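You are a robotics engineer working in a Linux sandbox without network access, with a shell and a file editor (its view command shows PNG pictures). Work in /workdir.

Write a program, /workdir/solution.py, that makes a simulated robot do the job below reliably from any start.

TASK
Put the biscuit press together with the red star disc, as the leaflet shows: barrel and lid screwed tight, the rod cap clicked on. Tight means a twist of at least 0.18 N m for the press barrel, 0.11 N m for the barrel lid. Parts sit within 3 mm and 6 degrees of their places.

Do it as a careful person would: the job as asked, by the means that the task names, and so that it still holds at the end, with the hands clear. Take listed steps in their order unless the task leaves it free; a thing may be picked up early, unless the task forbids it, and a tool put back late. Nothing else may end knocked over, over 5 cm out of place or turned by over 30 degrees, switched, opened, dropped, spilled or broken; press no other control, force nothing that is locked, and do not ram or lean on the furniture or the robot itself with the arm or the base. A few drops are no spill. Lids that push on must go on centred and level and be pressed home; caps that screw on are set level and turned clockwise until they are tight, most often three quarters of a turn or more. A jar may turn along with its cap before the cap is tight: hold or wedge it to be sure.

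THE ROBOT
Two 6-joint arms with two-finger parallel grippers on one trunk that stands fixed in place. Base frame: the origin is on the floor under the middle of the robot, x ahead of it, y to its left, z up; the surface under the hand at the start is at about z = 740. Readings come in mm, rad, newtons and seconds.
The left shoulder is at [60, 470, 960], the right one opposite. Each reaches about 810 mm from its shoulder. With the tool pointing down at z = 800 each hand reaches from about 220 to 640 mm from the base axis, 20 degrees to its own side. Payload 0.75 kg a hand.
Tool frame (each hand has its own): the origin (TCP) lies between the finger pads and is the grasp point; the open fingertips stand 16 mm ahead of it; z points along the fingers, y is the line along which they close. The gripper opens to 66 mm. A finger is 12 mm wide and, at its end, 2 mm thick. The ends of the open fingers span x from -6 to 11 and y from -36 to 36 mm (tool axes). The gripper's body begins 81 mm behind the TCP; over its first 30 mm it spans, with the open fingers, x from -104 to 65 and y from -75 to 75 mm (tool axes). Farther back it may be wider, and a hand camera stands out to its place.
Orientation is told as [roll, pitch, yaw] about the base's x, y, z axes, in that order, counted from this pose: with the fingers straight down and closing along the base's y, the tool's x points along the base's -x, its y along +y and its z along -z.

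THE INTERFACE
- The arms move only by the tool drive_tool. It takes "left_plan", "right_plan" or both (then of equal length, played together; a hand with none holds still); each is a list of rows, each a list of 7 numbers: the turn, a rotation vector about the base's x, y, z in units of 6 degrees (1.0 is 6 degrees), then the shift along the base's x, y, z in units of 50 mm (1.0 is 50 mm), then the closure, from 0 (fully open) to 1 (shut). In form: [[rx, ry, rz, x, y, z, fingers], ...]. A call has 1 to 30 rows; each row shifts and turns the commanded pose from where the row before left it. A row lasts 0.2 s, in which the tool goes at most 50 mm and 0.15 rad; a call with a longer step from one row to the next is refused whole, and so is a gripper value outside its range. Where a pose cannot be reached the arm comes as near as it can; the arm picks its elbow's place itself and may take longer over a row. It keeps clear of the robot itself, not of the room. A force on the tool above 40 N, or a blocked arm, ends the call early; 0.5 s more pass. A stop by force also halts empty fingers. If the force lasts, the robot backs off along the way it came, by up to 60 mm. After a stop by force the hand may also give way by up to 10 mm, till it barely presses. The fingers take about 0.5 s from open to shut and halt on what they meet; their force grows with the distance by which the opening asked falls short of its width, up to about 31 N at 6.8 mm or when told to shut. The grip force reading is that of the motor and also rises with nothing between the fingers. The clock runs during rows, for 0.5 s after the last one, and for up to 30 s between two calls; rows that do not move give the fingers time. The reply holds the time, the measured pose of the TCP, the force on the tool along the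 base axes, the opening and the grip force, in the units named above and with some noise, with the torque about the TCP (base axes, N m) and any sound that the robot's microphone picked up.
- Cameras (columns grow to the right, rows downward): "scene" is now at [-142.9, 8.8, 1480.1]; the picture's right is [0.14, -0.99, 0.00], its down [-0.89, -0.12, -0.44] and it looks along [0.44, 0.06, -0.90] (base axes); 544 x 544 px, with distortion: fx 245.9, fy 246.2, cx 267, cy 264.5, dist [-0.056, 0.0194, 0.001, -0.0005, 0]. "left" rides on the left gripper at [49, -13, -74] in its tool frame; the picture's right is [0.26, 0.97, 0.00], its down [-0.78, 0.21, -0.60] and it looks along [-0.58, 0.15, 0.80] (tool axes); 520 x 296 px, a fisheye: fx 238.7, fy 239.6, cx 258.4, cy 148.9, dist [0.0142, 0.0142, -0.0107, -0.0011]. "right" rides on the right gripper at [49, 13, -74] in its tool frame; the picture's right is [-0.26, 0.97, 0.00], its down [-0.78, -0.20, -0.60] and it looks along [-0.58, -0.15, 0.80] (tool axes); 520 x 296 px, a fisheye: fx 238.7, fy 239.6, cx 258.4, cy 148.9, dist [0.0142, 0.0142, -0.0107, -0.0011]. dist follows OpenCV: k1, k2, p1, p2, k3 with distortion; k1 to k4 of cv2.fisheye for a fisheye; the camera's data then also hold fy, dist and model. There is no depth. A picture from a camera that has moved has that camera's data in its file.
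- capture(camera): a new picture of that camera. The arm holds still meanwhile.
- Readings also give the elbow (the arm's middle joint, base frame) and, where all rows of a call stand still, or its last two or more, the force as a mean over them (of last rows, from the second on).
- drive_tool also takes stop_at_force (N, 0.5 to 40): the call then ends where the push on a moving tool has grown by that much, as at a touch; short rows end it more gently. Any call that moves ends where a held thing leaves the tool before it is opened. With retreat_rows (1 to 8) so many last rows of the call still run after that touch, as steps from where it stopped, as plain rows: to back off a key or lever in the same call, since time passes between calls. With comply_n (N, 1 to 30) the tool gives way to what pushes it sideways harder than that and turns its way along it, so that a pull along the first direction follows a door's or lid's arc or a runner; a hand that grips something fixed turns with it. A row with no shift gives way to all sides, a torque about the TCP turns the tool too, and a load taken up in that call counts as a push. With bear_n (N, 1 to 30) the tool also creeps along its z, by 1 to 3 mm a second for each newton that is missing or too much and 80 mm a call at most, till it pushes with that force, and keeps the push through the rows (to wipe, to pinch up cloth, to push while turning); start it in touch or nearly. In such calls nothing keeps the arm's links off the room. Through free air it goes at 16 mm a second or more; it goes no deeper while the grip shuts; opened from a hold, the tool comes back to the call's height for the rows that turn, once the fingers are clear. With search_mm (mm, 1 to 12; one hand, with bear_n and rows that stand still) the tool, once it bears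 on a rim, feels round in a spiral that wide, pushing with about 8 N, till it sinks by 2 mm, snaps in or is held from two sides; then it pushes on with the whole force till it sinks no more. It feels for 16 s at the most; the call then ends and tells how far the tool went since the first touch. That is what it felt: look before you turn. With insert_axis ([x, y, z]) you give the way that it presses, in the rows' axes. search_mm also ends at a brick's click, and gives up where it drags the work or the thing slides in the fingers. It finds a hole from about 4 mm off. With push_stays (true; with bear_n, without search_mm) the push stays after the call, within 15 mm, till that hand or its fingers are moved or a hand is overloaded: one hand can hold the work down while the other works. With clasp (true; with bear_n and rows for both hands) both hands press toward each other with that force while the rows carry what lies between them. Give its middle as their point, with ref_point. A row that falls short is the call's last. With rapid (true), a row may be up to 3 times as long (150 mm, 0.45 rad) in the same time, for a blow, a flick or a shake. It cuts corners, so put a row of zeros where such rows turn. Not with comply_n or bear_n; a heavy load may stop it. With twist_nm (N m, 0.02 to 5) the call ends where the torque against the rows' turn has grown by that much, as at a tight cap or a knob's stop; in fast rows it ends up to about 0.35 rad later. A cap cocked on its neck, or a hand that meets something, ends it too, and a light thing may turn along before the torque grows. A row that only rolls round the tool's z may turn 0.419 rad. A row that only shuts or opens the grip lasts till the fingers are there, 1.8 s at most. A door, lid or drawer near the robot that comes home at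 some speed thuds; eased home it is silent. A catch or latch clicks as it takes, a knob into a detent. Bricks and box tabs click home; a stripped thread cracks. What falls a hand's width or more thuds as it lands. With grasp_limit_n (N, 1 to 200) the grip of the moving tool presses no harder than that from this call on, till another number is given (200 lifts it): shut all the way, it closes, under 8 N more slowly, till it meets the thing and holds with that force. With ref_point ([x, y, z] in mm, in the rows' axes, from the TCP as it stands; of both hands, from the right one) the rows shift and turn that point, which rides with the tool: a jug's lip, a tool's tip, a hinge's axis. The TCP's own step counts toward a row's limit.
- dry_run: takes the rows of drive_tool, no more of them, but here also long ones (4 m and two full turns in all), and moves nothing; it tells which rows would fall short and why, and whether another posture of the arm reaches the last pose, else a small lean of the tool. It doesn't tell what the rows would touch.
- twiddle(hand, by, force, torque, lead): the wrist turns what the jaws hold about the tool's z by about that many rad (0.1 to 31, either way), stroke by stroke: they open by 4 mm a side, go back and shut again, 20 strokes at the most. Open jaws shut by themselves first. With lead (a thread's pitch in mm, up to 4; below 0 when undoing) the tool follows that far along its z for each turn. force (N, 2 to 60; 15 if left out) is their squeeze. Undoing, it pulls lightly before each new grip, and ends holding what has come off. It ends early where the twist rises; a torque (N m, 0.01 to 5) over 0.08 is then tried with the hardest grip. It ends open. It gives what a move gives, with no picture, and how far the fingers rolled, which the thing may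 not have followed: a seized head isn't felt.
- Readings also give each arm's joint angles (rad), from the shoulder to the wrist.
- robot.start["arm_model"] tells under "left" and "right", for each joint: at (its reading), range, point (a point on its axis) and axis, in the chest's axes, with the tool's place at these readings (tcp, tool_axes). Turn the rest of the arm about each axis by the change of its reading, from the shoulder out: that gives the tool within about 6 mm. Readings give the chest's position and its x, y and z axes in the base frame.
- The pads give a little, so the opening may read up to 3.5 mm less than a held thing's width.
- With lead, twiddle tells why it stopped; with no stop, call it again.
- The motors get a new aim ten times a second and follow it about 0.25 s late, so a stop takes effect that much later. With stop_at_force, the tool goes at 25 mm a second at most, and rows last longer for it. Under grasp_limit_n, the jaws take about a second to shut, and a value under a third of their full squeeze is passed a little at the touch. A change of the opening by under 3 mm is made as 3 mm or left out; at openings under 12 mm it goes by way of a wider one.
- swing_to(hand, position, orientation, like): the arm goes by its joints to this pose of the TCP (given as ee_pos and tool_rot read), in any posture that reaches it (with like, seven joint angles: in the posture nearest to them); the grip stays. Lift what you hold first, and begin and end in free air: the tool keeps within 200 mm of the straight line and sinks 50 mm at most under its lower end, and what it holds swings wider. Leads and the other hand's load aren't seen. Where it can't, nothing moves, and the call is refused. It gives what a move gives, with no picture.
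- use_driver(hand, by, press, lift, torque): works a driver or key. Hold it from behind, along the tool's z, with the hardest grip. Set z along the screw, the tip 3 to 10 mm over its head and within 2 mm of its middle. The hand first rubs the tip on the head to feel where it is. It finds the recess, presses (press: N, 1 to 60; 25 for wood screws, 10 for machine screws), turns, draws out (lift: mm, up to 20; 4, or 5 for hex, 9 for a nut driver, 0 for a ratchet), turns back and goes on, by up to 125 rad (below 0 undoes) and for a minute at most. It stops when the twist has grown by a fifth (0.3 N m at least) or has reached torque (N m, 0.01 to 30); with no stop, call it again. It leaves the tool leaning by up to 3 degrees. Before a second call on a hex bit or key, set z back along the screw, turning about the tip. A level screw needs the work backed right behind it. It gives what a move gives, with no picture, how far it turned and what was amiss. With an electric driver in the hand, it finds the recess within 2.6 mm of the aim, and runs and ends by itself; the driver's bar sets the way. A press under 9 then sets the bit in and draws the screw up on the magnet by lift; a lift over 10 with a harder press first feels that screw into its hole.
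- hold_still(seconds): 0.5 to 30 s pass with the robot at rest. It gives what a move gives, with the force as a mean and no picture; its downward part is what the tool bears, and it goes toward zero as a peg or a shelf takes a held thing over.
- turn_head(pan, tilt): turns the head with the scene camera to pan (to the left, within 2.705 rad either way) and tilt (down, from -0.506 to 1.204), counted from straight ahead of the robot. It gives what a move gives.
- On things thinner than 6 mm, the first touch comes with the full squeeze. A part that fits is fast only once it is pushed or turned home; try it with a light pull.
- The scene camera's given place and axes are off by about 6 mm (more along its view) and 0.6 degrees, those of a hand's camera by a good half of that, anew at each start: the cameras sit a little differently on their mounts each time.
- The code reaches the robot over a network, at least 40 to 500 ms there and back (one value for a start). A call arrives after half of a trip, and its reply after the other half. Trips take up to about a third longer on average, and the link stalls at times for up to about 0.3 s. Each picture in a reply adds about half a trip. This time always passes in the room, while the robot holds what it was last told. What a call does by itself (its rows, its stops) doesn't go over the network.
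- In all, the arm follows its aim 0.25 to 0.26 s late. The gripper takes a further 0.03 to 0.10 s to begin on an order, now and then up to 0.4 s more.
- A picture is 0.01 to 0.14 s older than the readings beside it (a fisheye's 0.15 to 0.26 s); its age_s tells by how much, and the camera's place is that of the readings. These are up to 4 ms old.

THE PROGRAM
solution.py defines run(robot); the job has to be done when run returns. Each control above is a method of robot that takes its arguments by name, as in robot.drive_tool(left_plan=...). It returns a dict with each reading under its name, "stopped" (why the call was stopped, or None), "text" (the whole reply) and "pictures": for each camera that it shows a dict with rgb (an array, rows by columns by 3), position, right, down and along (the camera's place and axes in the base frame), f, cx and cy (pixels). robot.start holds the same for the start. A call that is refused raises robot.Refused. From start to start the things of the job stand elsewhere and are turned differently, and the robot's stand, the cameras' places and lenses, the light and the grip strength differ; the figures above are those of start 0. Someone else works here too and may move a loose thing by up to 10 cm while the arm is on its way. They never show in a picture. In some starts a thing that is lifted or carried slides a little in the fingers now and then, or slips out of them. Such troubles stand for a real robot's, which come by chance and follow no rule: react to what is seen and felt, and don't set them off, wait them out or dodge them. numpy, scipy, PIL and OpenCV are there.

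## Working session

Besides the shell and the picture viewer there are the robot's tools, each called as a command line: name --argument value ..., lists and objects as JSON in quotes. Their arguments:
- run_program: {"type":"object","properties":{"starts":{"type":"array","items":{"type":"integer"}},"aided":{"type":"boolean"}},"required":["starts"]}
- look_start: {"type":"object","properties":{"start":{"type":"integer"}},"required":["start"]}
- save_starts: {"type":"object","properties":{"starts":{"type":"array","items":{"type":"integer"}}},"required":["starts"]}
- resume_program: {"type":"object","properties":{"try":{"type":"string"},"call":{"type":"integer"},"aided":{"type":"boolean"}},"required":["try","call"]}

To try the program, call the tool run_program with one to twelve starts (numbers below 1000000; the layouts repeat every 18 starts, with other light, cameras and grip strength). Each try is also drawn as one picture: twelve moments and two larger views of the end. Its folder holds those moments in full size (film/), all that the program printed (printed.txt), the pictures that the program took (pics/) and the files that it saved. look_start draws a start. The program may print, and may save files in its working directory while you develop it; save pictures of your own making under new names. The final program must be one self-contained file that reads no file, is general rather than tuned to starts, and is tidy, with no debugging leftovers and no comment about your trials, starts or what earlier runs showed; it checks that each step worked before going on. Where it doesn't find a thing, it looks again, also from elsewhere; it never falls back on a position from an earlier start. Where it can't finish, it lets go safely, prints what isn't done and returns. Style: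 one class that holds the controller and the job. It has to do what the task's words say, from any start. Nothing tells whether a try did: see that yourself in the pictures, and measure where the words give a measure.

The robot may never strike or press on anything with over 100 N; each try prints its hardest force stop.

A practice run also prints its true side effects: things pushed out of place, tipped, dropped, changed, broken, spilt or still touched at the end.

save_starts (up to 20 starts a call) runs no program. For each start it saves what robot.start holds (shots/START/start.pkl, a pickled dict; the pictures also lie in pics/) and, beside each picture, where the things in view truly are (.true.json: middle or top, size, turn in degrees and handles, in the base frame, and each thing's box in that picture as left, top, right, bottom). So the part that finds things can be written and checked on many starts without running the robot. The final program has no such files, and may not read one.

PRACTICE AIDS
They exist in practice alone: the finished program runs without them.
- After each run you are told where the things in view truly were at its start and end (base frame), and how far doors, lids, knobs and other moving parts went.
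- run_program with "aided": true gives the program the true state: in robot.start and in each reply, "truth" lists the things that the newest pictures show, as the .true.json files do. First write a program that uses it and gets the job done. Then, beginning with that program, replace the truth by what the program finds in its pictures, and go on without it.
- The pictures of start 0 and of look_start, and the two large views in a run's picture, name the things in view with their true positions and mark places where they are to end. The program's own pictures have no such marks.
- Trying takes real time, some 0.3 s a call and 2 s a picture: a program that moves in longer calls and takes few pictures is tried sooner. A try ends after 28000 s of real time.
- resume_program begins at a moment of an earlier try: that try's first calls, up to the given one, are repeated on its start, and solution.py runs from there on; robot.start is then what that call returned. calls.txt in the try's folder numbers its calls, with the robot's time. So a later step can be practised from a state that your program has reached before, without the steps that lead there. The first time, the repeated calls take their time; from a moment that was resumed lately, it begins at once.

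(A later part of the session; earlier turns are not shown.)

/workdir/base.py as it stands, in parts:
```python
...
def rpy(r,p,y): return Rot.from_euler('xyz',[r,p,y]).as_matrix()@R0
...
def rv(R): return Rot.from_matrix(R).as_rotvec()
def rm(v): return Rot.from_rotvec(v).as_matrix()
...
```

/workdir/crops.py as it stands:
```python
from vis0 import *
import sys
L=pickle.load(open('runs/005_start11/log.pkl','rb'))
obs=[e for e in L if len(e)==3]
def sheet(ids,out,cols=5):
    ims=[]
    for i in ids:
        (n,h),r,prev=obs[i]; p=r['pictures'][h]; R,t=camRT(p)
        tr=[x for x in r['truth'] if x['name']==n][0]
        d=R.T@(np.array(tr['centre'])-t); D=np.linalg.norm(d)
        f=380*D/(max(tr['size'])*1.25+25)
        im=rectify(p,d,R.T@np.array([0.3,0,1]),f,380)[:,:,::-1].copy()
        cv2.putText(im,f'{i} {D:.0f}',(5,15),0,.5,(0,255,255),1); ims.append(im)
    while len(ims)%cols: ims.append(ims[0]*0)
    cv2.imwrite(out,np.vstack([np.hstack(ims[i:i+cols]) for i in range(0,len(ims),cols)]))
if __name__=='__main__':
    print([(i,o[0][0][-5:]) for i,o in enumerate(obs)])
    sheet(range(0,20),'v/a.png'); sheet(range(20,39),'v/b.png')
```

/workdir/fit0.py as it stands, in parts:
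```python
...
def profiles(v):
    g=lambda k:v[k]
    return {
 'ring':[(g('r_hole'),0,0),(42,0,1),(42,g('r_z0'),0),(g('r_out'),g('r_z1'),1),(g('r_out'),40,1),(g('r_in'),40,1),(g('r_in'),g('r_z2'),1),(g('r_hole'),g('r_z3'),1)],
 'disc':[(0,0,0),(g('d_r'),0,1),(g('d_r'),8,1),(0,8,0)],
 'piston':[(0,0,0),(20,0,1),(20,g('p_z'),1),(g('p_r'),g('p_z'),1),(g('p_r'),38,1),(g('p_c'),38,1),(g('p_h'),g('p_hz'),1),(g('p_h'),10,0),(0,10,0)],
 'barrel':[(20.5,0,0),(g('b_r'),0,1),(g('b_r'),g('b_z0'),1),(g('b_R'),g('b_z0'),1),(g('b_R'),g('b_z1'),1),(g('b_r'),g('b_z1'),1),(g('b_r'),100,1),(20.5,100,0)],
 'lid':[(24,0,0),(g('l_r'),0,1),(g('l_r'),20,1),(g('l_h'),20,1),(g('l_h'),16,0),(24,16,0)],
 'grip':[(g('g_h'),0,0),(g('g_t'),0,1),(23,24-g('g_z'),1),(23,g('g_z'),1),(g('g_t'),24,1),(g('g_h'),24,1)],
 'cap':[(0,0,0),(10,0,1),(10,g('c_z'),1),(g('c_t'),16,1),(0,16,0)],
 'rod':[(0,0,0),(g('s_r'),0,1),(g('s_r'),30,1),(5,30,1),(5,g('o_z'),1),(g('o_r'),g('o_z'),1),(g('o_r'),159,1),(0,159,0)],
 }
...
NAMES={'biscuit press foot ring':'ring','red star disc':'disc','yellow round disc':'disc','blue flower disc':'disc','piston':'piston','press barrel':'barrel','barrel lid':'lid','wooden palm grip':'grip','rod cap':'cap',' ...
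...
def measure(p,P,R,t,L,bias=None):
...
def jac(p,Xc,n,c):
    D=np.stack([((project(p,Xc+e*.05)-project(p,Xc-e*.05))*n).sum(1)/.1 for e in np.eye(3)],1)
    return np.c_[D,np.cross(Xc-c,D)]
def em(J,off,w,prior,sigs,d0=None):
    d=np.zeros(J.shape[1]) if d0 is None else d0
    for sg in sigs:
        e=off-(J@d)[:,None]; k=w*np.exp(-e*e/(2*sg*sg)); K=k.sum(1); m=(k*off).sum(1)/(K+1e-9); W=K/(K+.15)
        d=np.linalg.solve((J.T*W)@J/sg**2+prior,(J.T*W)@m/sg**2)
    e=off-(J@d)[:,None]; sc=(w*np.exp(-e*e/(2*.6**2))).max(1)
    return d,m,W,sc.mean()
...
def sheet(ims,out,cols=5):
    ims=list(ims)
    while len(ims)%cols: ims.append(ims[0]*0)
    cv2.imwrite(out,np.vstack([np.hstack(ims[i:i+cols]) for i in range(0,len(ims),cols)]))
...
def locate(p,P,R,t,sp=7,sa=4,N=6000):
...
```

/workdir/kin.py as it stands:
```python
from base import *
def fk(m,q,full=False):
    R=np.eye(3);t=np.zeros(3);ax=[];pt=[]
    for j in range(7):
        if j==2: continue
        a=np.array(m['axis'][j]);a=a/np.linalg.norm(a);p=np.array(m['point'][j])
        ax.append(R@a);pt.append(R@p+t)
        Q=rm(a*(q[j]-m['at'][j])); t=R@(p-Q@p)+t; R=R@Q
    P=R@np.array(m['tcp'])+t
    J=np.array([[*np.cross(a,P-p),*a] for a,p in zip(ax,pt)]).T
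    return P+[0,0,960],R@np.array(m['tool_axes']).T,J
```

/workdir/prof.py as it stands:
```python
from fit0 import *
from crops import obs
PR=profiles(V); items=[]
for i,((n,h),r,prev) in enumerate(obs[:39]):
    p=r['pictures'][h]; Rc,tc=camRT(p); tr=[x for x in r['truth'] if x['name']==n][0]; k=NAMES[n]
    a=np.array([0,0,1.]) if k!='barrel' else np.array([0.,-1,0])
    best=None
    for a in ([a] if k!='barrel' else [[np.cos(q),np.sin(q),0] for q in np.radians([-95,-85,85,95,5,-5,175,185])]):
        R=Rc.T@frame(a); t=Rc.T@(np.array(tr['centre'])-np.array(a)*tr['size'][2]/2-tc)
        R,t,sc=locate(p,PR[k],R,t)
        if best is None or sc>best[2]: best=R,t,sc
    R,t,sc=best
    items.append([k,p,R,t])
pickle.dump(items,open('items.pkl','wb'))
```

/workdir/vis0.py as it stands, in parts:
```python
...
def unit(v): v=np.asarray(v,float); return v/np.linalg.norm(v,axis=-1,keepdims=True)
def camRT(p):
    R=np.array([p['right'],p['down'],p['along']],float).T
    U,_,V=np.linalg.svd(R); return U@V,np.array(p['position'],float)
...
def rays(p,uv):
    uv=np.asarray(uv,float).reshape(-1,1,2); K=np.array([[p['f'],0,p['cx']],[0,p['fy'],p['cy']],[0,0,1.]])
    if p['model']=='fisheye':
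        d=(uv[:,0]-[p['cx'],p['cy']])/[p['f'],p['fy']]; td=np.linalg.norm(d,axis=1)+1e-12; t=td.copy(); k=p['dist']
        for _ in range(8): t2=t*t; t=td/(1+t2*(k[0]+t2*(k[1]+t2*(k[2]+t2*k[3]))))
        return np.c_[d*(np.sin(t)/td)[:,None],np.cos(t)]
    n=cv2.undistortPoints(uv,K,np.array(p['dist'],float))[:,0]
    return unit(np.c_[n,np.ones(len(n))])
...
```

View /workdir/v/a.png

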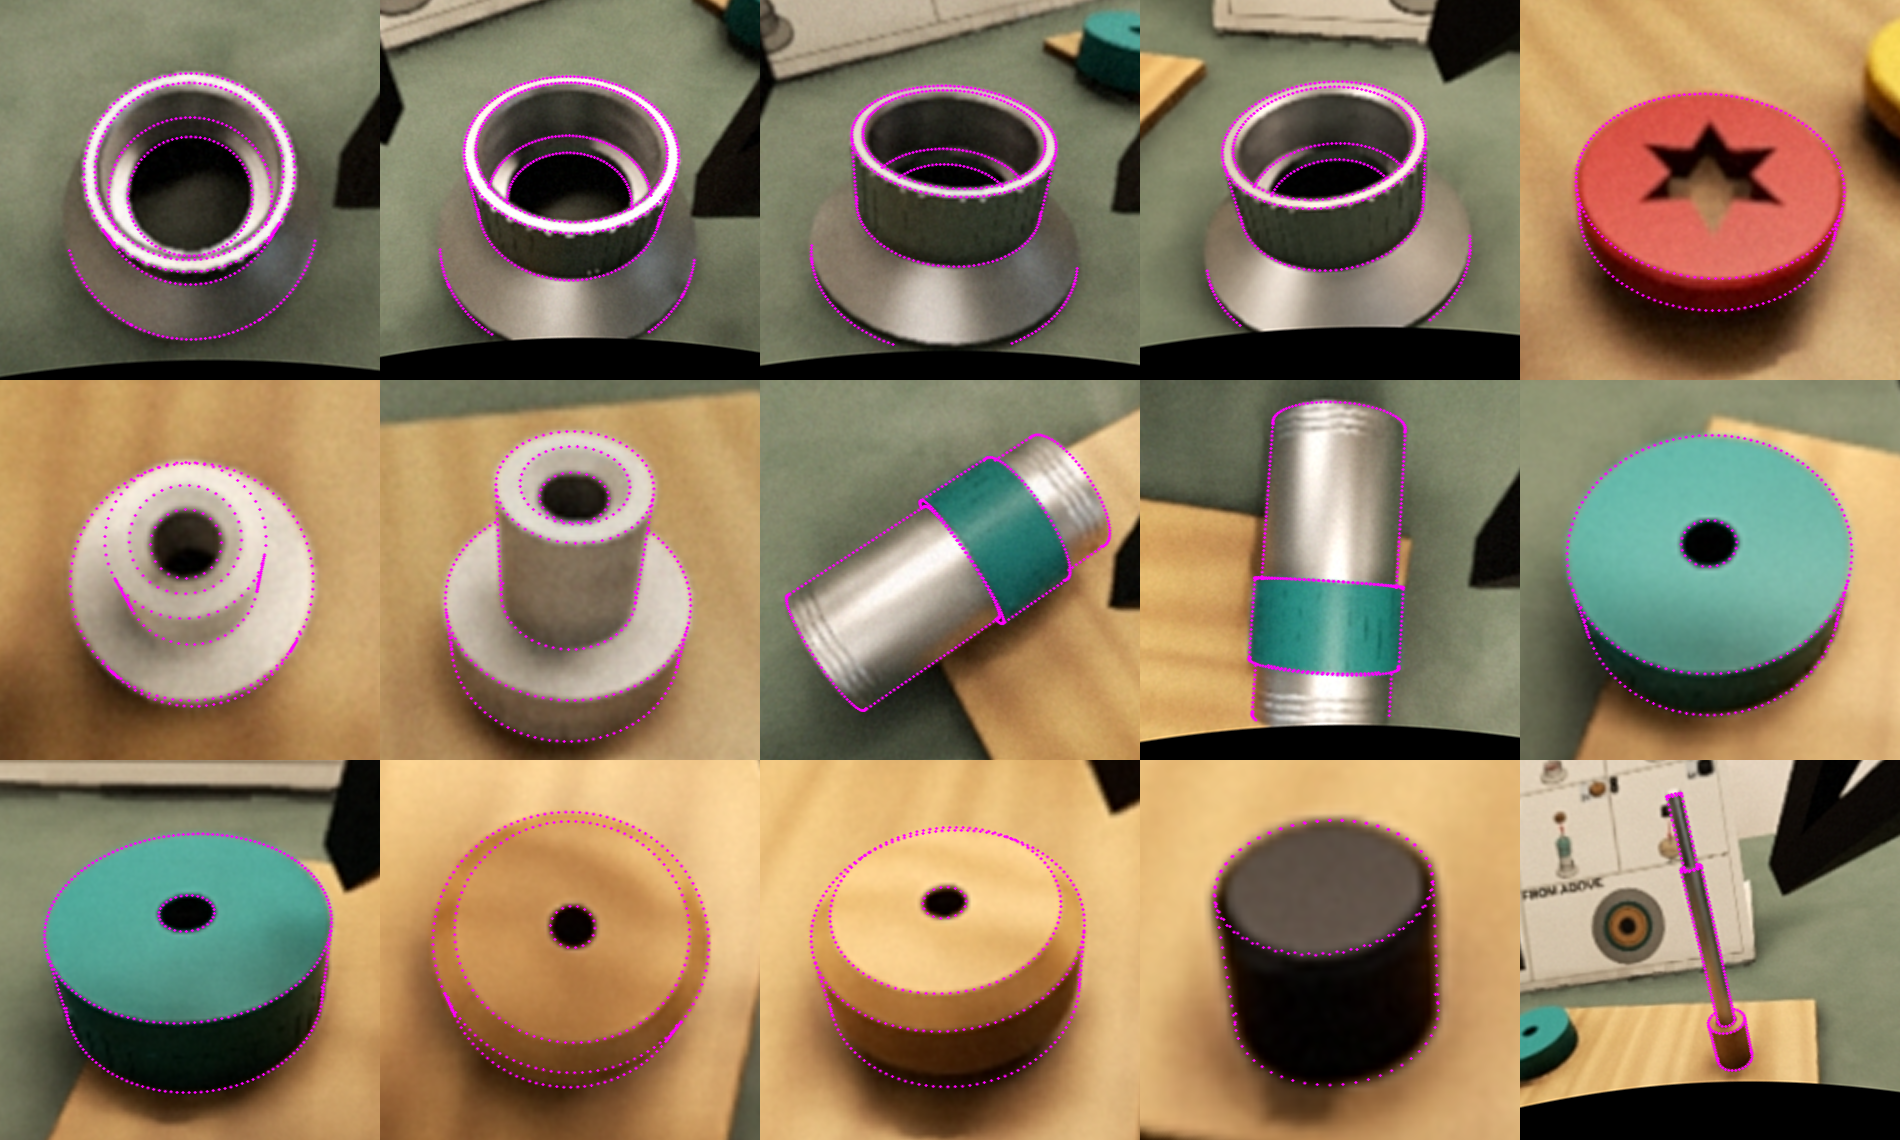

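```bash
cd /workdir; python3 - <<'E'
s=open('fit0.py').read()
s=s.replace("(42,0,1),(42,g('r_z0'),0)","(42,0,1),(42,g('r_z0'),1)")
s=s.replace("'disc':[(0,0,0),(g('d_r'),0,1),(g('d_r'),8,1),(0,8,0)]","'disc':[(0,0,0),(22.2,0,0),(23,g('d_z0'),1),(23,g('d_z1'),0),(g('d_t'),8,1),(0,8,0)]")
s+="V.update(r_hole=19,r_z0=2.5,r_z1=16.5,r_in=24.5,r_z2=18.2,r_z3=15.7,p_z=13,p_c=7.7,p_h=5,p_hz=35.4,b_r=23.2,b_z0=54.6,g_z=20,c_z=15,c_t=9,s_r=11,d_z0=.8,d_z1=7.2,d_t=22.4,o_z=125.5,o_r=3.3,g_h=3.6)\n"
open('fit0.py','w').write(s)
E
python3 prof.py; python3 prof2.py
cat > campose.py <<'E'
from fit0 import *
from kin import fk
from crops import obs
V2,items=pickle.load(open('items2.pkl','rb')); PR=profiles(V2)
am=pickle.load(open('shots/11/start.pkl','rb'))['arm_model']
res=[]
for i,((n,h),r,prev) in enumerate(obs[:39]):
    p=r['pictures'][h]; Rc,tc=camRT(p); tr=[x for x in r['truth'] if x['name']==n][0]
    k,_,R,t=items[i]
    # initial true camera: reported rotation, shifted to agree with main object
    mid=R@[0,0,tr['size'][2]/2]+t; Rw=Rc.copy(); tw=np.array(tr['centre'])-Rw@mid
    objs=[]
    for x in r['truth']:
        if x['name'] in NAMES and x['tilt']==0: objs.append((NAMES[x['name']],np.array(x['centre'])-[0,0,x['size'][2]/2]))
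    got=[]
    for k2,b in objs:
        R2,t2=Rw.T,Rw.T@(b-tw)
        if t2[2]<20: continue
        m=measure(p,PR[k2],R2,t2,1)
        if m is None or len(m['u'])<40: continue
        D=np.linalg.norm(np.array(tr['centre'])[:2]-b[:2])
        R3,t3,sc=locate(p,PR[k2],R2,t2,sp=1+D*.035,sa=3)
        if sc>.55: got.append((k2,b,R3,t3))
    if len(got)<2: continue
    def f(x):
        Rr=rm(x[3:])@Rw; tt=tw+x[:3]; o=[]
        for k2,b,R3,t3 in got:
            hh=max(q[1] for q in PR[k2])*.7; a=Rr.T@(b+[0,0,hh]-tt); c=t3+R3[:,2]*hh; e=a-c; u=unit(c); er=e@u
            o+=[*((e-er*u)/.5),er/(np.linalg.norm(c)**2/15000+.5),*(np.cross(Rr.T[:,2],R3[:,2])/np.radians(1.5))]
        return np.r_[o,x[3:]/.1]
    s=least_squares(f,np.zeros(6),loss='soft_l1'); Rw=rm(s.x[3:])@Rw; tw=tw+s.x[:3]
    sd=np.sqrt(np.diag(np.linalg.inv(s.jac.T@s.jac)))
    pe=np.array(prev[h+'_ee_pos']); Re=rpy(*prev[h+'_tool_rot'])
    Q=Rw@Rc.T; tcp=tw+Q@(pe-tc); q=np.array(prev[h+'_joint angles']); J=fk(am[h],q)[2]
    dq=np.linalg.solve(J,np.r_[tcp-pe,rv(Q)])
    print(i,h[0],len(got),'sd%.1f'%np.degrees(sd[3:].max()),'dTCP',tcp-pe,'rot',np.degrees(rv(Q)),'tool',np.degrees(Re.T@rv(Q)),'dq',np.degrees(dq),'q',np.degrees(np.delete(q,2)).round().astype(int))
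    res.append((h,q,pe,Re,Rc,tc,Rw,tw,s.jac.T@s.jac))
pickle.dump((am,res),open('cam11.pkl','wb'))
E
python3 campose.py
```

```text
ring 0.62 {'r_hole': 19.2, 'r_z0': 3.6, 'r_out': 27.6, 'r_z1': 16.6, 'r_in': 24.7, 'r_z2': 18.1, 'r_z3': 15.5}
disc 0.68 {'d_z0': 0.1, 'd_z1': 7.2, 'd_t': 22.9}
piston 0.73 {'p_z': 13.0, 'p_r': 11.0, 'p_c': 7.7, 'p_h': 5.0, 'p_hz': 35.4}
barrel 0.59 {'b_r': 23.2, 'b_z0': 54.6, 'b_z1': 81.8}
lid 0.79 {'l_h': 5.4}
grip 0.64 {'g_h': 3.6, 'g_t': 19.0, 'g_z': 20.0}
cap 0.78 {'c_z': 15.9, 'c_t': 9.9}
rod 0.76 {'s_r': 11.0, 'o_z': 125.5, 'o_r': 3.3}
0 l 3 sd0.9 dTCP [ 12.7   0.3 -10.2] rot [ 3.4 -2.1 -3.6] tool [-4.  -0.1  3.5] dq [ 0.3  3.3 -3.9 -3.8  2.2 -2.3] q [54 36 69  1 75 25]
1 l 3 sd0.7 dTCP [ 12.2  -0.2 -10.3] rot [ 3.5 -1.5 -3.9] tool [-3.8  0.5  3.9] dq [ 0.2  3.8 -5.  -3.5  3.2 -2.5] q [54 42 68  1 71 23]
3 l 2 sd1.1 dTCP [10.9 -7.2 -8.4] rot [ 4.  -1.2 -4.2] tool [-2.4  1.7  5.2] dq [ 0.2  3.8 -5.6 -2.5  4.3 -3.1] q [55 34 92 -7 37 20]
4 l 2 sd1.1 dTCP [  9.4 -12.5  -6.1] rot [ 4.1 -1.9 -3.8] tool [-1.5  1.6  5.5] dq [ 0.5  3.2 -5.1  2.4  4.  -7.6] q [ 56  25 112 -29  12  38]
5 l 4 sd0.7 dTCP [13.8  3.1 -8.1] rot [ 3.   0.4 -5.4] tool [-3.   0.4  5.4] dq [-1.   3.5 -3.1 -2.5  2.  -4.7] q [ 46   9 126   0  45  45]
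6 l 4 sd0.7 dTCP [12.3  2.5 -8.5] rot [ 3.3  0.2 -5.3] tool [-3.3  0.3  5.4] dq [-0.5  3.4 -3.2 -3.5  2.3 -3.2] q [ 44  14 126   0  39  43]
7 l 4 sd0.8 dTCP [10.5  3.3 -9.5] rot [ 1.4  1.1 -5.8] tool [-2.2  1.7  5.4] dq [-0.5  3.2 -2.8 -2.3  1.7 -4.7] q [ 42  23 112   5  60  10]
8 l 5 sd0.6 dTCP [ 9.3 -9.3 -6.9] rot [ 3.3 -1.  -4.8] tool [-1.1  1.4  5.6] dq [ 0.7  3.4 -3.5 -6.1  2.   1.1] q [ 46   5 147 -22   5  29]
9 l 3 sd0.8 dTCP [  9.9   3.2 -10.6] rot [ 4.1 -0.8 -4.2] tool [-4.5 -0.8  3.9] dq [ 0.7  3.1 -3.  -4.5  1.9 -1.2] q [38 25 95  4 64 37]
10 l 2 sd1.1 dTCP [ 10.4   3.9 -10.8] rot [ 3.9 -0.4 -4.7] tool [-4.4 -0.5  4.2] dq [ 0.4  3.3 -3.5 -4.2  2.4 -1.8] q [37 29 94  4 62 36]
12 l 2 sd1.1 dTCP [13.6 -5.7 -5.4] rot [ 4.3 -0.4 -4.4] tool [-2.2  1.   5.7] dq [ 0.   3.2 -4.5 -0.8  3.5 -5.1] q [ 44  17 122 -25  22  47]
13 l 2 sd1.1 dTCP [ 8.2  4.  -8. ] rot [ 4.5 -0.3 -4.1] tool [-4.8 -0.4  3.6] dq [ 1.3  2.6 -2.2 -4.8  1.  -0.5] q [ 22  14 103   3  69  22]
14 l 2 sd2.1 dTCP [-15.2  44.2 -38.8] rot [-8.1 -0.3  4.4] tool [ 6.6 -5.4 -3.6] dq [ -8.8  -3.3  13.4   7.5 -13.5  -8.2] q [ 22  17 103  -1  66 -16]
16 l 2 sd1.4 dTCP [-5.6  6.2 -5.9] rot [ 3.1 -1.4 -5.1] tool [-0.3 -3.3  5.2] dq [ 0.8 -0.3  1.  -3.8 -0.8 -2.5] q [ 10  16 109  24  55  87]
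17 l 2 sd1.0 dTCP [10.7 -4.3 -4.5] rot [ 4.4  0.9 -4.9] tool [-1.7  2.4  5.9] dq [ 1.2  3.2 -3.9 -5.8  3.2  0.6] q [ 22   1 136   0  20   3]
19 r 6 sd0.3 dTCP [-0.1  9.6  2.2] rot [ 0.3 -2.6 -1.6] tool [ 1.1 -2.4  1.5] dq [ 1.2  1.6 -3.5 -2.1  0.3  2.7] q [59 56 31  0 93 30]
20 r 4 sd0.7 dTCP [0.6 9.3 1.8] rot [-0.  -2.1 -1.3] tool [ 1.1 -1.8  1.3] dq [ 1.   2.8 -5.8 -1.8  2.   2.4] q [58 62 28  0 90 28]
21 r 4 sd0.8 dTCP [1.1 9.4 1.3] rot [ 0.  -2.2 -1.5] tool [ 1.  -1.9  1.5] dq [  1.    7.8 -16.   -1.8   6.9   2.5] q [58 68 17  1 96 28]
22 r 4 sd0.7 dTCP [-6.5 13.   6.8] rot [ 1.3 -0.6  0.3] tool [-0.7 -1.4  0.1] dq [ 1.3  0.2 -1.3 -1.   0.1  1.9] q [ 63  36  89 -25  29  42]
23 r 3 sd0.5 dTCP [ 1.7 10.7  5. ] rot [ 0.4 -2.1 -0.1] tool [ 0.7 -2.  -0.1] dq [ 1.4  0.2 -1.1 -2.2 -0.6  2.6] q [48 25 96 -5 48 20]
24 r 3 sd0.5 dTCP [0.4 9.3 4.2] rot [ 0.4 -1.9  0.1] tool [ 0.6 -1.8 -0.2] dq [ 1.3 -0.1 -0.5 -2.  -0.9  2.4] q [46 29 95 -4 44 19]
25 r 3 sd0.5 dTCP [ 2.7  6.4 -0.9] rot [-0.6 -2.8 -1. ] tool [ 1.6 -2.1  1.4] dq [ 1.   0.1 -0.3 -1.8 -1.5  2.4] q [43 56 48  3 89 12]
26 r 2 sd1.0 dTCP [-2.4 11.5  5.4] rot [ 1.2 -1.1  0.6] tool [-0.7 -1.5 -0.4] dq [ 1.2 -0.2 -0.4 -1.2 -0.7  1.8] q [ 48  30 104 -19  24  34]
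27 r 5 sd0.4 dTCP [3.6 7.7 2.6] rot [-0.1 -2.   0.2] tool [ 1.1 -1.7 -0.2] dq [ 1.5  0.  -0.7 -1.9 -0.8  2.6] q [ 41   7 125   0  47  11]
28 r 4 sd0.5 dTCP [2.5 8.  3.3] rot [-0.3 -2.1  0.2] tool [ 1.3 -1.6 -0.2] dq [ 1.7 -0.2 -0.6 -2.3 -0.6  3.2] q [ 39  13 125   0  41   9]
29 r 4 sd0.5 dTCP [4.1 6.5 0.1] rot [-0.8 -2.5  0.1] tool [ 1.9 -1.7  0.4] dq [ 1.5  0.1 -0.6 -2.  -1.   2.8] q [ 38  22 111   3  60   7]
30 r 5 sd0.4 dTCP [-3.6 13.1  4.9] rot [ 1.6 -0.4  0.5] tool [-1.3 -1.1  0. ] dq [ 2.1 -0.5 -0.5  0.  -0.3  1.8] q [ 43   5 147 -47   7  59]
31 r 3 sd0.8 dTCP [2.6 8.9 2.1] rot [ 0.7 -1.9  0.1] tool [ 0.4 -2.  -0.1] dq [ 1.3  0.1 -0.7 -1.6 -1.1  2.3] q [ 53   8 123   0  47  24]
32 r 2 sd1.1 dTCP [ 0.3 10.5  7.2] rot [-1. -1. -0.] tool [ 1.4 -0.4 -0. ] dq [ 1.9  0.1 -2.3 -2.2  2.3  3.5] q [ 52  16 122   0  42  23]
33 r 3 sd0.8 dTCP [5.5 5.7 0.5] rot [ 1.8 -0.6  0. ] tool [-1.2 -1.4 -0.4] dq [-0.4  0.1 -0.5  0.8 -1.2 -1.1] q [ 49  24 109   6  60  16]
34 r 3 sd0.4 dTCP [-8.8 12.3  7.5] rot [1.2 1.  0.5] tool [-1.6  0.3  0.2] dq [ 1.9 -1.2 -1.   8.4  0.3 -6.7] q [ 61   9 142 -59  15  87]
35 r 4 sd0.6 dTCP [-8.7 11.9  8. ] rot [1.1 0.2 1.3] tool [-1.7 -0.2 -0.3] dq [ 2.9 -1.7 -0.5 11.2  0.8 -9.6] q [ 41 -16 151 -77   9  90]
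36 r 3 sd0.8 dTCP [-2.7 11.   9.3] rot [0.9 0.4 0.9] tool [-1.4 -0.  -0. ] dq [ 1.4 -0.7 -1.5  7.7  1.5 -6.7] q [ 37 -11 140 -33  11  41]
37 r 3 sd0.5 dTCP [2.9 7.3 6.6] rot [-0.4 -1.9 -0.4] tool [ 1.3 -1.5  0.2] dq [ 1.6 -0.  -1.1 -2.3 -0.1  2.9] q [ 34   3 110  -3  55  10]
38 r 2 sd1.2 dTCP [1.4 7.3 4.2] rot [-1.2 -3.7 -0.8] tool [ 2.5 -2.8  1.2] dq [ 2.1 -0.7  0.1 -2.7 -1.7  3.4] q [34 14 86 -1 87  9]
```

```bash
cd /workdir; cat > ba0.py <<'E'
from fit0 import *
from kin import fk
from crops import obs
V2,items=pickle.load(open('items2.pkl','rb')); PR=profiles(V2)
am=pickle.load(open('shots/11/start.pkl','rb'))['arm_model']
def ikq(h,prev):
    q=np.array(prev[h+'_joint angles']); return q
def truecam(h,q,Rc,tc,x,extra=None):
    dq=np.insert(x[:6]+(0 if extra is None else extra),2,0)
    P0,R0_,_=fk(am[h],q); P1,R1,_=fk(am[h],q+dq)
    rc=R0_.T@Rc; c=R0_.T@(tc-P0)
    return R1@rm(x[9:12])@rc,P1+R1@(c+x[6:9])
if __name__=='__main__':
  X0={'left':np.r_[np.radians([.4,3.3,-3.5,-3.5,2.3,-2.5]),np.zeros(6)],'right':np.r_[np.radians([1.4,0,-.8,-2,-.8,2.6]),np.zeros(6)]}
  O=[]
  for i,((n,h),r,prev) in enumerate(obs[:39]):
    p=r['pictures'][h]; Rc,tc=camRT(p); q=ikq(h,prev); Rw,tw=truecam(h,q,Rc,tc,X0[h])
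    e=np.array(prev[h+'_ee_pos'])-fk(am[h],q)[0]
    if i%6==0: print('fk err',e, 'cam in tool',rpy(*prev[h+'_tool_rot']).T@(tc-prev[h+'_ee_pos']))
    for x in r['truth']:
        if x['name'] not in NAMES or x['tilt']!=0: continue
        k=NAMES[x['name']]; b=np.array(x['centre'])-[0,0,x['size'][2]/2]
        R2,t2=Rw.T,Rw.T@(b-tw)
        if t2[2]<20: continue
        m=measure(p,PR[k],R2,t2,1)
        if m is None or len(m['u'])<40: continue
        R3,t3,sc=locate(p,PR[k],R2,t2,sp=3,sa=1.5)
        if sc<.55: continue
        m=measure(p,PR[k],R3,t3,2); Xc=m['X']@R3.T+t3; J=jac(p,Xc,m['n'],t3); _,_,W,_=em(J,m['off'],m['w'],np.diag([.01]*3+[400]*3),[.5])
        O.append(dict(i=i,h=h,q=q,Rc=Rc,tc=tc,name=x['name'],k=k,b=b,R=R3,t=t3,H=(J.T*W)@J/W.sum()*20/.3**2,prev=prev))
  pickle.dump(O,open('obs11.pkl','wb'))
E
python3 ba0.py
cat > ba1.py <<'E'
from ba0 import *
import sys
O=pickle.load(open('obs11.pkl','rb')); names=sorted({o['name'] for o in O})
for o in O:
    w,U=np.linalg.eigh(o['H']); o['L']=(U*np.sqrt(np.maximum(w,0))).T
def grav(h,q):
    P,R,J=fk(am[h],q); W=P-R[:,2]*120
    Jw=J[:3]+np.cross(J[3:].T,W-P).T
    return -Jw[2]/400
for mode in ('off','sag','free'):
  for h in ('left','right'):
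    Os=[o for o in O if o['h']==h]; ids=sorted({o['i'] for o in Os}); nb=len(names)*3
    def f(x,show=False):
        out=[];cams={};E=[]
        for o in Os:
            if o['i'] not in cams:
                ex=x[12:18]*grav(h,o['q']) if mode!='off' else np.zeros(6)
                if mode=='free': j=18+nb+6*ids.index(o['i']); ex=ex+x[j:j+6]
                cams[o['i']]=truecam(h,o['q'],o['Rc'],o['tc'],x,ex)
            Rw,tw=cams[o['i']]; j=18+3*names.index(o['name'])
            e=np.r_[Rw.T@(o['b']+x[j:j+3]-tw)-o['t'],np.cross(o['R'][:,2],Rw.T[:,2])]
            out+=list(o['L']@e); E.append((o,e,np.linalg.norm(o['L']@e)))
        if show: return E
        return np.r_[out,x[:6]/.05,x[6:9]/3,x[9:12]/.006,x[12:18]/.03,x[18:18+nb]/.3,x[18+nb:]/.005]
    s=least_squares(f,np.zeros(18+nb+(6*len(ids) if mode=='free' else 0)),loss='soft_l1',f_scale=2,x_scale='jac',max_nfev=25); x=s.x
    E=f(x,True); lat=[np.linalg.norm(np.cross(e[:3]+np.cross(e[3:],o['R'][:,2]*15),unit(o['t']))) for o,e,_ in E]
    print(mode,h,'cost %.0f'%s.cost,len(Os),'off',np.degrees(x[:6]),'mount',x[6:9],np.degrees(x[9:12]),'sag',np.degrees(x[12:18]),'lat med %.2f 90%% %.2f'%(np.median(lat),np.percentile(lat,90)))
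    if mode=='free':
        np.set_printoptions(precision=2)
        print(' free sd',np.degrees(x[18+nb:].reshape(-1,6).std(0)))
        for k in PR:
            e=np.array([[e[:3]@unit(o['t']),np.degrees(np.linalg.norm(e[3:]))] for o,e,_ in E if o['k']==k and np.linalg.norm(o['t'])<230])
            if len(e): print('  ',k,len(e),'range err',e[:,0].mean().round(2),e[:,0].std().round(2),'tilt err',np.median(e[:,1]).round(2))
        np.set_printoptions(precision=1)
E
time python3 ba1.py
```

```text
fk err [-0.1 -0.1 -0.4] cam in tool [ 47.6 -13.6 -73.9]
fk err [-0.4  0.1  0.3] cam in tool [ 48.1 -13.2 -73.8]
fk err [-0.5  0.3 -0.2] cam in tool [ 48.7 -12.9 -73.9]
fk err [ 0.3 -0.2  0.6] cam in tool [ 48.3 -13.7 -74. ]
fk err [ 0.1 -0.3 -0.5] cam in tool [ 48.7  12.4 -72.9]
fk err [ 0.   0.  -0.1] cam in tool [ 49.8  12.  -74. ]
fk err [ 0.2 -0.2  0.5] cam in tool [ 48.5  12.9 -73.3]
off left cost 2889 54 off [ 0.3  0.2 -0.  -3.1  0.3 -1.2] mount [-6.8 -0.6  8.3] [-1.1  0.3  1.1] sag [-0.  0. -0.  0. -0.  0.] lat med 1.05 90% 3.49
off right cost 1538 70 off [ 1.2  0.4 -0.5 -2.1 -1.3  2.3] mount [-4.1 -0.6 -2.5] [-0.3 -0.1 -0.2] sag [ 0. -0. -0. -0.  0. -0.] lat med 0.49 90% 1.36
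sag left cost 2815 54 off [ 0.3  0.4 -0.  -2.8  0.4 -1.2] mount [-7.  -0.5  6.5] [-1.3  0.4  1.2] sag [ 0.  -0.  -0.2  5.7 -3.8  0. ] lat med 0.79 90% 3.18
sag right cost 1430 70 off [ 1.1  0.3 -0.3 -2.1 -1.4  1.8] mount [-4.3 -0.8 -1.7] [-0.2  0.   0.2] sag [-0.   0.  -0.3  8.6  1.2  0. ] lat med 0.46 90% 1.19
free left cost 2413 54 off [ 0.   0.1 -0.1 -0.7 -0.  -0.6] mount [-2.9 -0.4  4.7] [-0.6  0.1  0.6] sag [ 0.   0.1 -0.2 16.5 -2.1 -0. ] lat med 0.86 90% 2.62
 free sd [0.34 0.27 0.19 0.53 0.23 1.02]
   ring 7 range err -0.03 2.29 tilt err 1.98
   disc 12 range err 0.14 2.46 tilt err 3.84
   piston 12 range err 0.17 6.01 tilt err 2.08
free right cost 975 70 off [ 0.2  0.  -0.  -0.3 -0.4  0.5] mount [-1.1  2.  -1.6] [ 0.4 -0.2  0.1] sag [-0.   0.  -0.1  1.3 -1.6  0. ] lat med 0.26 90% 0.78
 free sd [0.27 0.31 0.21 0.35 0.38 0.52]
   ring 5 range err -0.47 0.7 tilt err 0.36
   disc 2 range err -8.13 0.23 tilt err 3.12
   lid 5 range err -0.49 1.35 tilt err 0.73
   grip 7 range err -0.25 2.86 tilt err 1.0
   cap 8 range err -4.1 2.18 tilt err 7.24
   rod 5 range err -1.24 0.87 tilt err 0.82
real	2m13.264s
user	2m27.860s
sys	0m0.260s
```

```bash
cd /workdir; cat > kin2.py <<'E'
from base import *
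def skew(v): return np.array([[0,-v[2],v[1]],[v[2],0,-v[0]],[-v[1],v[0],0.]])
def rod(w):
    return cv2.Rodrigues(np.asarray(w,float))[0]
def log3(R): return Rot.from_matrix(R).as_rotvec()
class Arm:
    def __init__(s,m,chest=(0,0,960)):
        k=[0,1,3,4,5,6]; s.ax=np.array(m['axis'])[k]; s.ax/=np.linalg.norm(s.ax,axis=1)[:,None]; s.pt=np.array(m['point'])[k]+chest; s.q0=np.array(m['at'])[k]
        s.p=np.array(m['tcp'])+chest; U,_,V=np.linalg.svd(np.array(m['tool_axes']).T); s.R=U@V; s.lim=np.array(m['range'])[k]
    def fk(s,q):
        R=np.eye(3);t=np.zeros(3);A=[];P=[]
        for a,p,d in zip(s.ax,s.pt,q-s.q0):
            A.append(R@a);P.append(R@p+t); Q=rod(a*d); t=R@(p-Q@p)+t; R=R@Q
        return R@s.p+t,R@s.R,np.array(A),np.array(P)
    def jac(s,q):
        p,R,A,P=s.fk(q); return np.r_[np.cross(A,p-P).T,A.T]
    def ik(s,p,R,q,n=6):
        W=np.r_[1,1,1,200,200,200]
        for _ in range(n):
            p1,R1,A,P=s.fk(q); J=np.r_[np.cross(A,p1-P).T,A.T]*W[:,None]; e=np.r_[p-p1,log3(R@R1.T)]*W
            q=q+np.linalg.solve(J.T@J+np.eye(6)*20,J.T@e)
        return q
    def grav(s,q):
        p,R,A,P=s.fk(q); ms=[(.8,(P[1]+P[2])/2,1),(.4,(P[2]+P[3])/2,2),(.4,(P[3]+P[4])/2,3),(.15,(P[4]+P[5])/2,4),(.7,p-R[:,2]*110,5)]
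        return np.array([sum(m*9.81e-3*np.cross(c-P[j],[0,0,-1])@A[j] for m,c,l in ms if l>=j) for j in range(6)])
E
cat > ba1.py <<'E'
from fit0 import *
from kin2 import *
import sys
def run(O,st,modes=('off','sag','free')):
  names=sorted({(o['name'],tuple(o['b'])) for o in O})
  for h in ('left','right'):
    arm=Arm(st['arm_model'][h]); Rc,tc=camRT(st['pictures'][h]); Rt=rpy(*st[h+'_tool_rot']); mR=Rt.T@Rc; mt=Rt.T@(tc-st[h+'_ee_pos'])
    Os=[o for o in O if o['h']==h]; ids=sorted({o['i'] for o in Os}); nb=len(names)*3; Q={};G={}
    if not Os: continue
    for o in Os:
        if o['i'] not in Q:
            R=o['Rc']@mR.T; Q[o['i']]=arm.ik(o['tc']-R@mt,R,np.delete(o['q'],2)); G[o['i']]=arm.grav(Q[o['i']])
    for mode in modes:
        n=18+nb+6*len(ids); x=np.zeros(n)
        sd=np.r_[[.05]*6,[3]*3,[.006]*3,[.01 if mode!='off' else 1e-7]*3,[.05 if mode!='off' else 1e-7]*3,[.3]*nb,[.005 if mode=='free' else 1e-7]*(6*len(ids))]
        for it in range(14):
            H=np.diag(1/sd**2); g=-x/sd**2; E=[]; cost=0
            for o in Os:
                i=o['i']; j=18+nb+6*ids.index(i); k=18+3*names.index((o['name'],tuple(o['b'])))
                p,R,A,P=arm.fk(Q[i]+x[:6]+x[12:18]*G[i]+x[j:j+6]); Rw=R@rod(x[9:12])@mR; tw=p+R@(mt+x[6:9]); b=o['b']+x[k:k+3]
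                e=np.r_[Rw.T@(b-tw)-o['t'],np.cross(o['R'][:,2],Rw.T[:,2])]
                J=np.zeros((6,n)); Jq=-np.r_[Rw.T@np.cross(A,b-P).T,Rw.T@A.T]
                J[:,:6]=Jq; J[:,12:18]=Jq*G[i]; J[:,j:j+6]=Jq; J[:3,6:9]=-Rw.T@R; J[:,9:12]=-np.r_[Rw.T@np.cross(R.T,b-tw).T,Rw.T@R]; J[:3,k:k+3]=Rw.T
                m2=e@o['H']@e; w=1/(1+m2/(10 if it>4 else 1000)); cost+=5*np.log1p(m2/10)
                H+=w*J.T@o['H']@J; g-=w*J.T@o['H']@e; E.append((o,e,m2))
            x=x+np.linalg.solve(H,g)
        lat=[np.linalg.norm(np.cross(e[:3]+np.cross(e[3:],o['R'][:,2]*15),unit(o['t']))) for o,e,_ in E]
        S=np.sqrt(np.diag(np.linalg.inv(H)))
        np.set_printoptions(precision=2)
        print(mode,h,'cost %.0f'%cost,len(Os),'off',np.degrees(x[:6]),'mount',x[6:9],np.degrees(x[9:12]),'lat med %.2f 90%% %.2f'%(np.median(lat),np.percentile(lat,90)))
        if mode!='off': print('    sag deg/Nm',np.degrees(x[13:17]),'+-',np.degrees(S[13:17]))
        if mode=='free':
            print('    free sd',np.degrees(x[18+nb:].reshape(-1,6).std(0)))
            for k in sorted({o['k'] for o in Os}):
                e=np.array([[e[:3]@unit(o['t']),np.degrees(np.linalg.norm(e[3:]))] for o,e,_ in E if o['k']==k and np.linalg.norm(o['t'])<230])
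                if len(e): print('    ',k,len(e),'range err',np.median(e[:,0]).round(2),e[:,0].std().round(2),'tilt err',np.median(e[:,1]).round(2))
if __name__=='__main__':
    run(pickle.load(open('obs11.pkl','rb')),pickle.load(open('shots/11/start.pkl','rb')))
E
time OMP_NUM_THREADS=1 python3 ba1.py
```

```text
off left cost 687 54 off [ 0.79  1.03 -1.17 -3.54  1.39 -1.81] mount [-9.11  1.43  6.51] [-0.4   0.73  0.04] lat med 0.99 90% 2.74
sag left cost 625 54 off [ 0.84  2.19 -1.61 -3.65  1.84 -1.77] mount [-8.46  1.98  4.94] [-0.18  0.15  0.03] lat med 0.78 90% 2.23
    sag deg/Nm [-0.08 -0.03 -1.96 -0.78] +- [0.01 0.02 0.25 0.12]
free left cost 292 54 off [ 0.9   1.28 -0.45 -3.8   2.26 -1.57] mount [-8.11  0.9   4.12] [-0.19  0.25  0.04] lat med 0.37 90% 2.07
    sag deg/Nm [ 0.09 -0.55 -0.4  -0.8 ] +- [0.06 0.19 1.52 0.57]
    free sd [0.11 0.11 0.12 0.1  0.17 0.16]
     disc 12 range err -0.1 2.51 tilt err 3.18
     piston 12 range err -0.42 5.69 tilt err 0.73
     ring 7 range err -0.03 0.86 tilt err 0.31
off right cost 754 70 off [ 0.95  0.16 -0.28 -2.14 -1.19  2.14] mount [-2.02  2.73 -1.45] [-0.34 -0.16 -0.01] lat med 0.60 90% 1.51
sag right cost 708 70 off [ 0.85 -0.58  0.17 -2.03 -1.42  1.99] mount [-2.3   3.63 -0.74] [-0.07  0.18 -0.02] lat med 0.58 90% 1.56
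    sag deg/Nm [ 0.06 -0.06  1.67  0.33] +- [0.   0.01 0.22 0.07]
free right cost 362 70 off [ 0.47 -0.47 -0.31 -1.75 -1.91  1.7 ] mount [-0.2   5.44 -3.41] [ 0.14  0.4  -0.04] lat med 0.21 90% 0.82
    sag deg/Nm [0.08 0.09 0.21 0.55] +- [0.04 0.14 1.72 0.58]
    free sd [0.07 0.18 0.14 0.1  0.18 0.12]
     cap 8 range err -5.12 2.32 tilt err 7.24
     disc 2 range err -9.63 0.43 tilt err 2.9
     grip 7 range err -0.24 2.78 tilt err 1.12
     lid 5 range err 0.11 1.28 tilt err 0.27
     ring 5 range err -0.15 0.55 tilt err 0.45
     rod 5 range err -0.52 0.64 tilt err 0.5
real	0m1.263s
user	0m1.213s
sys	0m0.032s
```

```bash
cd /workdir; python3 -c "
from fit0 import *
from crops import obs
ims=[]
for i in (39,41,42,43):
    (n,h),r,prev=obs[i]; im=r['pictures'][h]['rgb'][:,:,::-1]; im=(255*(im/255.)**.5).astype(np.uint8)
    im=cv2.resize(im,None,fx=1.8,fy=1.8,interpolation=cv2.INTER_CUBIC); print(prev['right_width'],prev['right_grasp_force'])
    ims.append(im)
sheet(ims,'v/a.png',2)
"
```

```text
65.9 0.0
33.1 0.0
15.8 0.0
0.0 25.4
```

View /workdir/v/a.png

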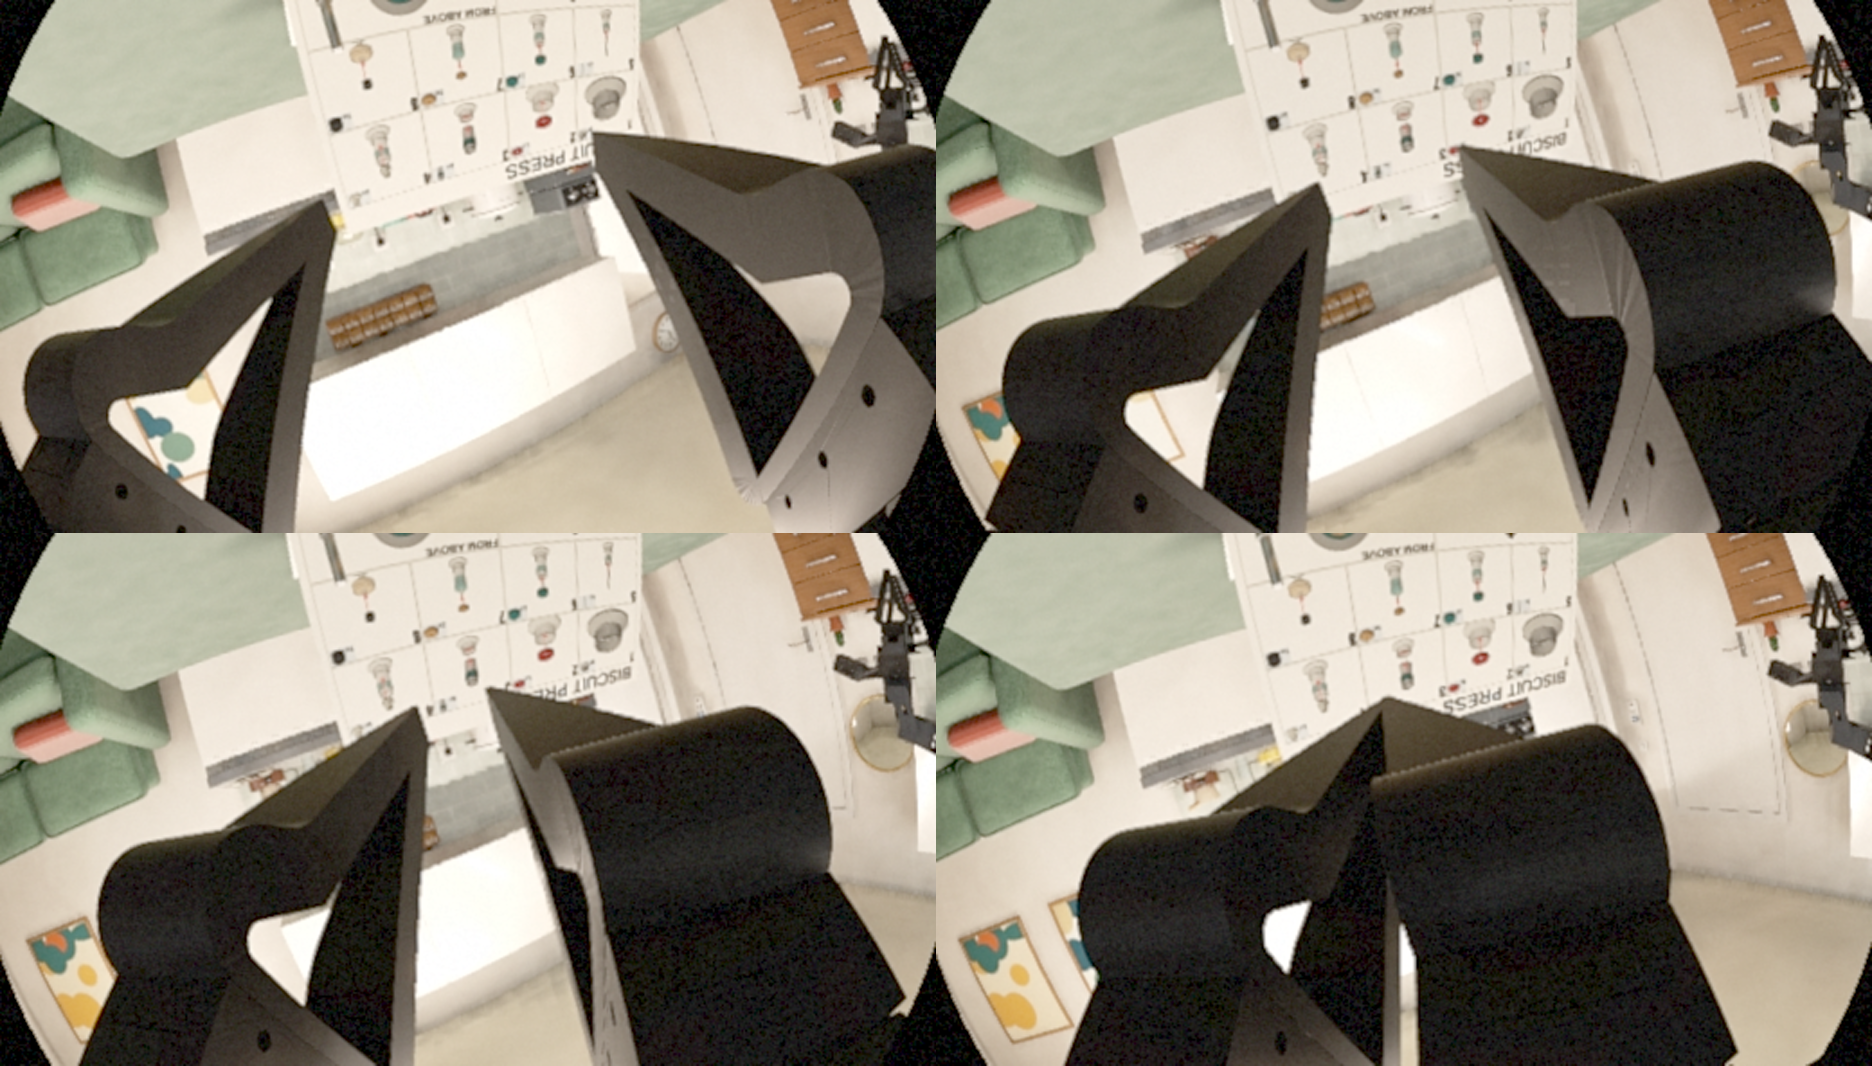

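```bash
cd /workdir; cat > fing.py <<'E'
from fit0 import *
from crops import obs
def mount(st,h):
    Rc,tc=camRT(st['pictures'][h]); Rt=rpy(*st[h+'_tool_rot']); return Rt.T@Rc,Rt.T@(tc-st[h+'_ee_pos'])
S=[pickle.load(open(f'shots/{s}/start.pkl','rb')) for s in range(18)]
if __name__=='__main__':
  np.set_printoptions(precision=2)
  for h in('left','right'): print(h,np.array([mount(s,h)[1] for s in S]).mean(0),np.array([mount(s,h)[1] for s in S]).std(0),np.array([mount(s,h)[0] for s in S]).mean(0).T.round(4).tolist())
  print([(s['pictures']['left']['f'],s['pictures']['left']['cx'],s['pictures']['right']['f']) for s in S[:5]])
  p=obs[39][1]['pictures']['right']; mR,mt=mount(S[11],'right')
  def ray(u,v): return mR@rays(p,[(u+.5)/1.8-.5,(v+.5)/1.8-.5])[0]
  def tri(L):
    A=np.zeros((3,3));b=np.zeros(3)
    for s,w,u,v in L:
        d=ray(u,v)*[1,s,1]; o=mt*[1,s,1]-[0,w/2,0]; M=np.eye(3)-np.outer(d,d); A+=M;b+=M@o
    return np.linalg.solve(A,b)
  print('A',tri([(-1,66,323,200),(-1,33,382,184),(1,66,595,133),(1,33,525,146),(-1,16,417,174),(1,16,488,155)]))
  print('B',tri([(-1,66,337,233),(-1,33,394,217),(1,66,597,165),(1,33,526,178)]))
  print('hole tip',tri([(-1,66,304,263),(-1,33,371,249),(1,66,628,190),(1,33,549,208)]))
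  print('notch',tri([(-1,66,188,387),(-1,33,272,377),(1,66,765,282),(1,33,633,317)]))
  print('knee',tri([(1,66,745,195),(1,33,611,221),(1,16,540,238)]))
  def line(L,zs):
    N=[];c=[]
    for s,w,a,b in L:
        n=unit(np.cross(ray(*a),ray(*b)))*[1,s,1]; N.append(n); c.append(n@(mt*[1,s,1]-[0,w/2,0]))
    N=np.array(N); return [np.r_[np.linalg.lstsq(N[:,:2],np.array(c)-N[:,2]*z,rcond=None)[0],z] for z in zs]
  print('far',line([(-1,66,(337,233),(293,530)),(-1,33,(394,217),(371,530)),(1,66,(597,165),(735,485)),(1,33,(526,178),(634,490))],(15,-20,-50)))
  print('outer',line([(-1,66,(323,200),(125,322)),(-1,33,(382,184),(188,308)),(1,66,(595,133),(815,170)),(1,33,(525,146),(715,182))],(15,-10,-30)))
E
python3 fing.py
```

```text
left [ 48.57 -12.85 -74.38] [0.37 0.3  0.19] [[0.2558, 0.9667, -0.0001], [-0.7758, 0.2052, -0.5967], [-0.5768, 0.1527, 0.8025]]
right [ 48.55  12.86 -73.63] [0.27 0.31 0.15] [[-0.2563, 0.9666, -0.0004], [-0.7757, -0.2059, -0.5966], [-0.5767, -0.1526, 0.8025]]
[(238.7, 258.4, 238.7), (238.7, 258.4, 238.7), (238.7, 258.4, 238.7), (238.7, 258.4, 238.7), (238.7, 258.4, 238.7)]
A [12.1   0.62 18.31]
B [ 4.98 -0.6  14.86]
hole tip [ 6.66  1.83 -1.04]
notch [ 14.45   6.25 -40.9 ]
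knee [ 22.75   6.08 -34.74]
far [array([ 3.46, -0.05, 15.  ]), array([ -9.31,   3.28, -20.  ]), array([-20.25,   6.14, -50.  ])]
outer [array([12.26,  3.75, 15.  ]), array([ 17.82,  12.82, -10.  ]), array([ 22.27,  20.07, -30.  ])]
```

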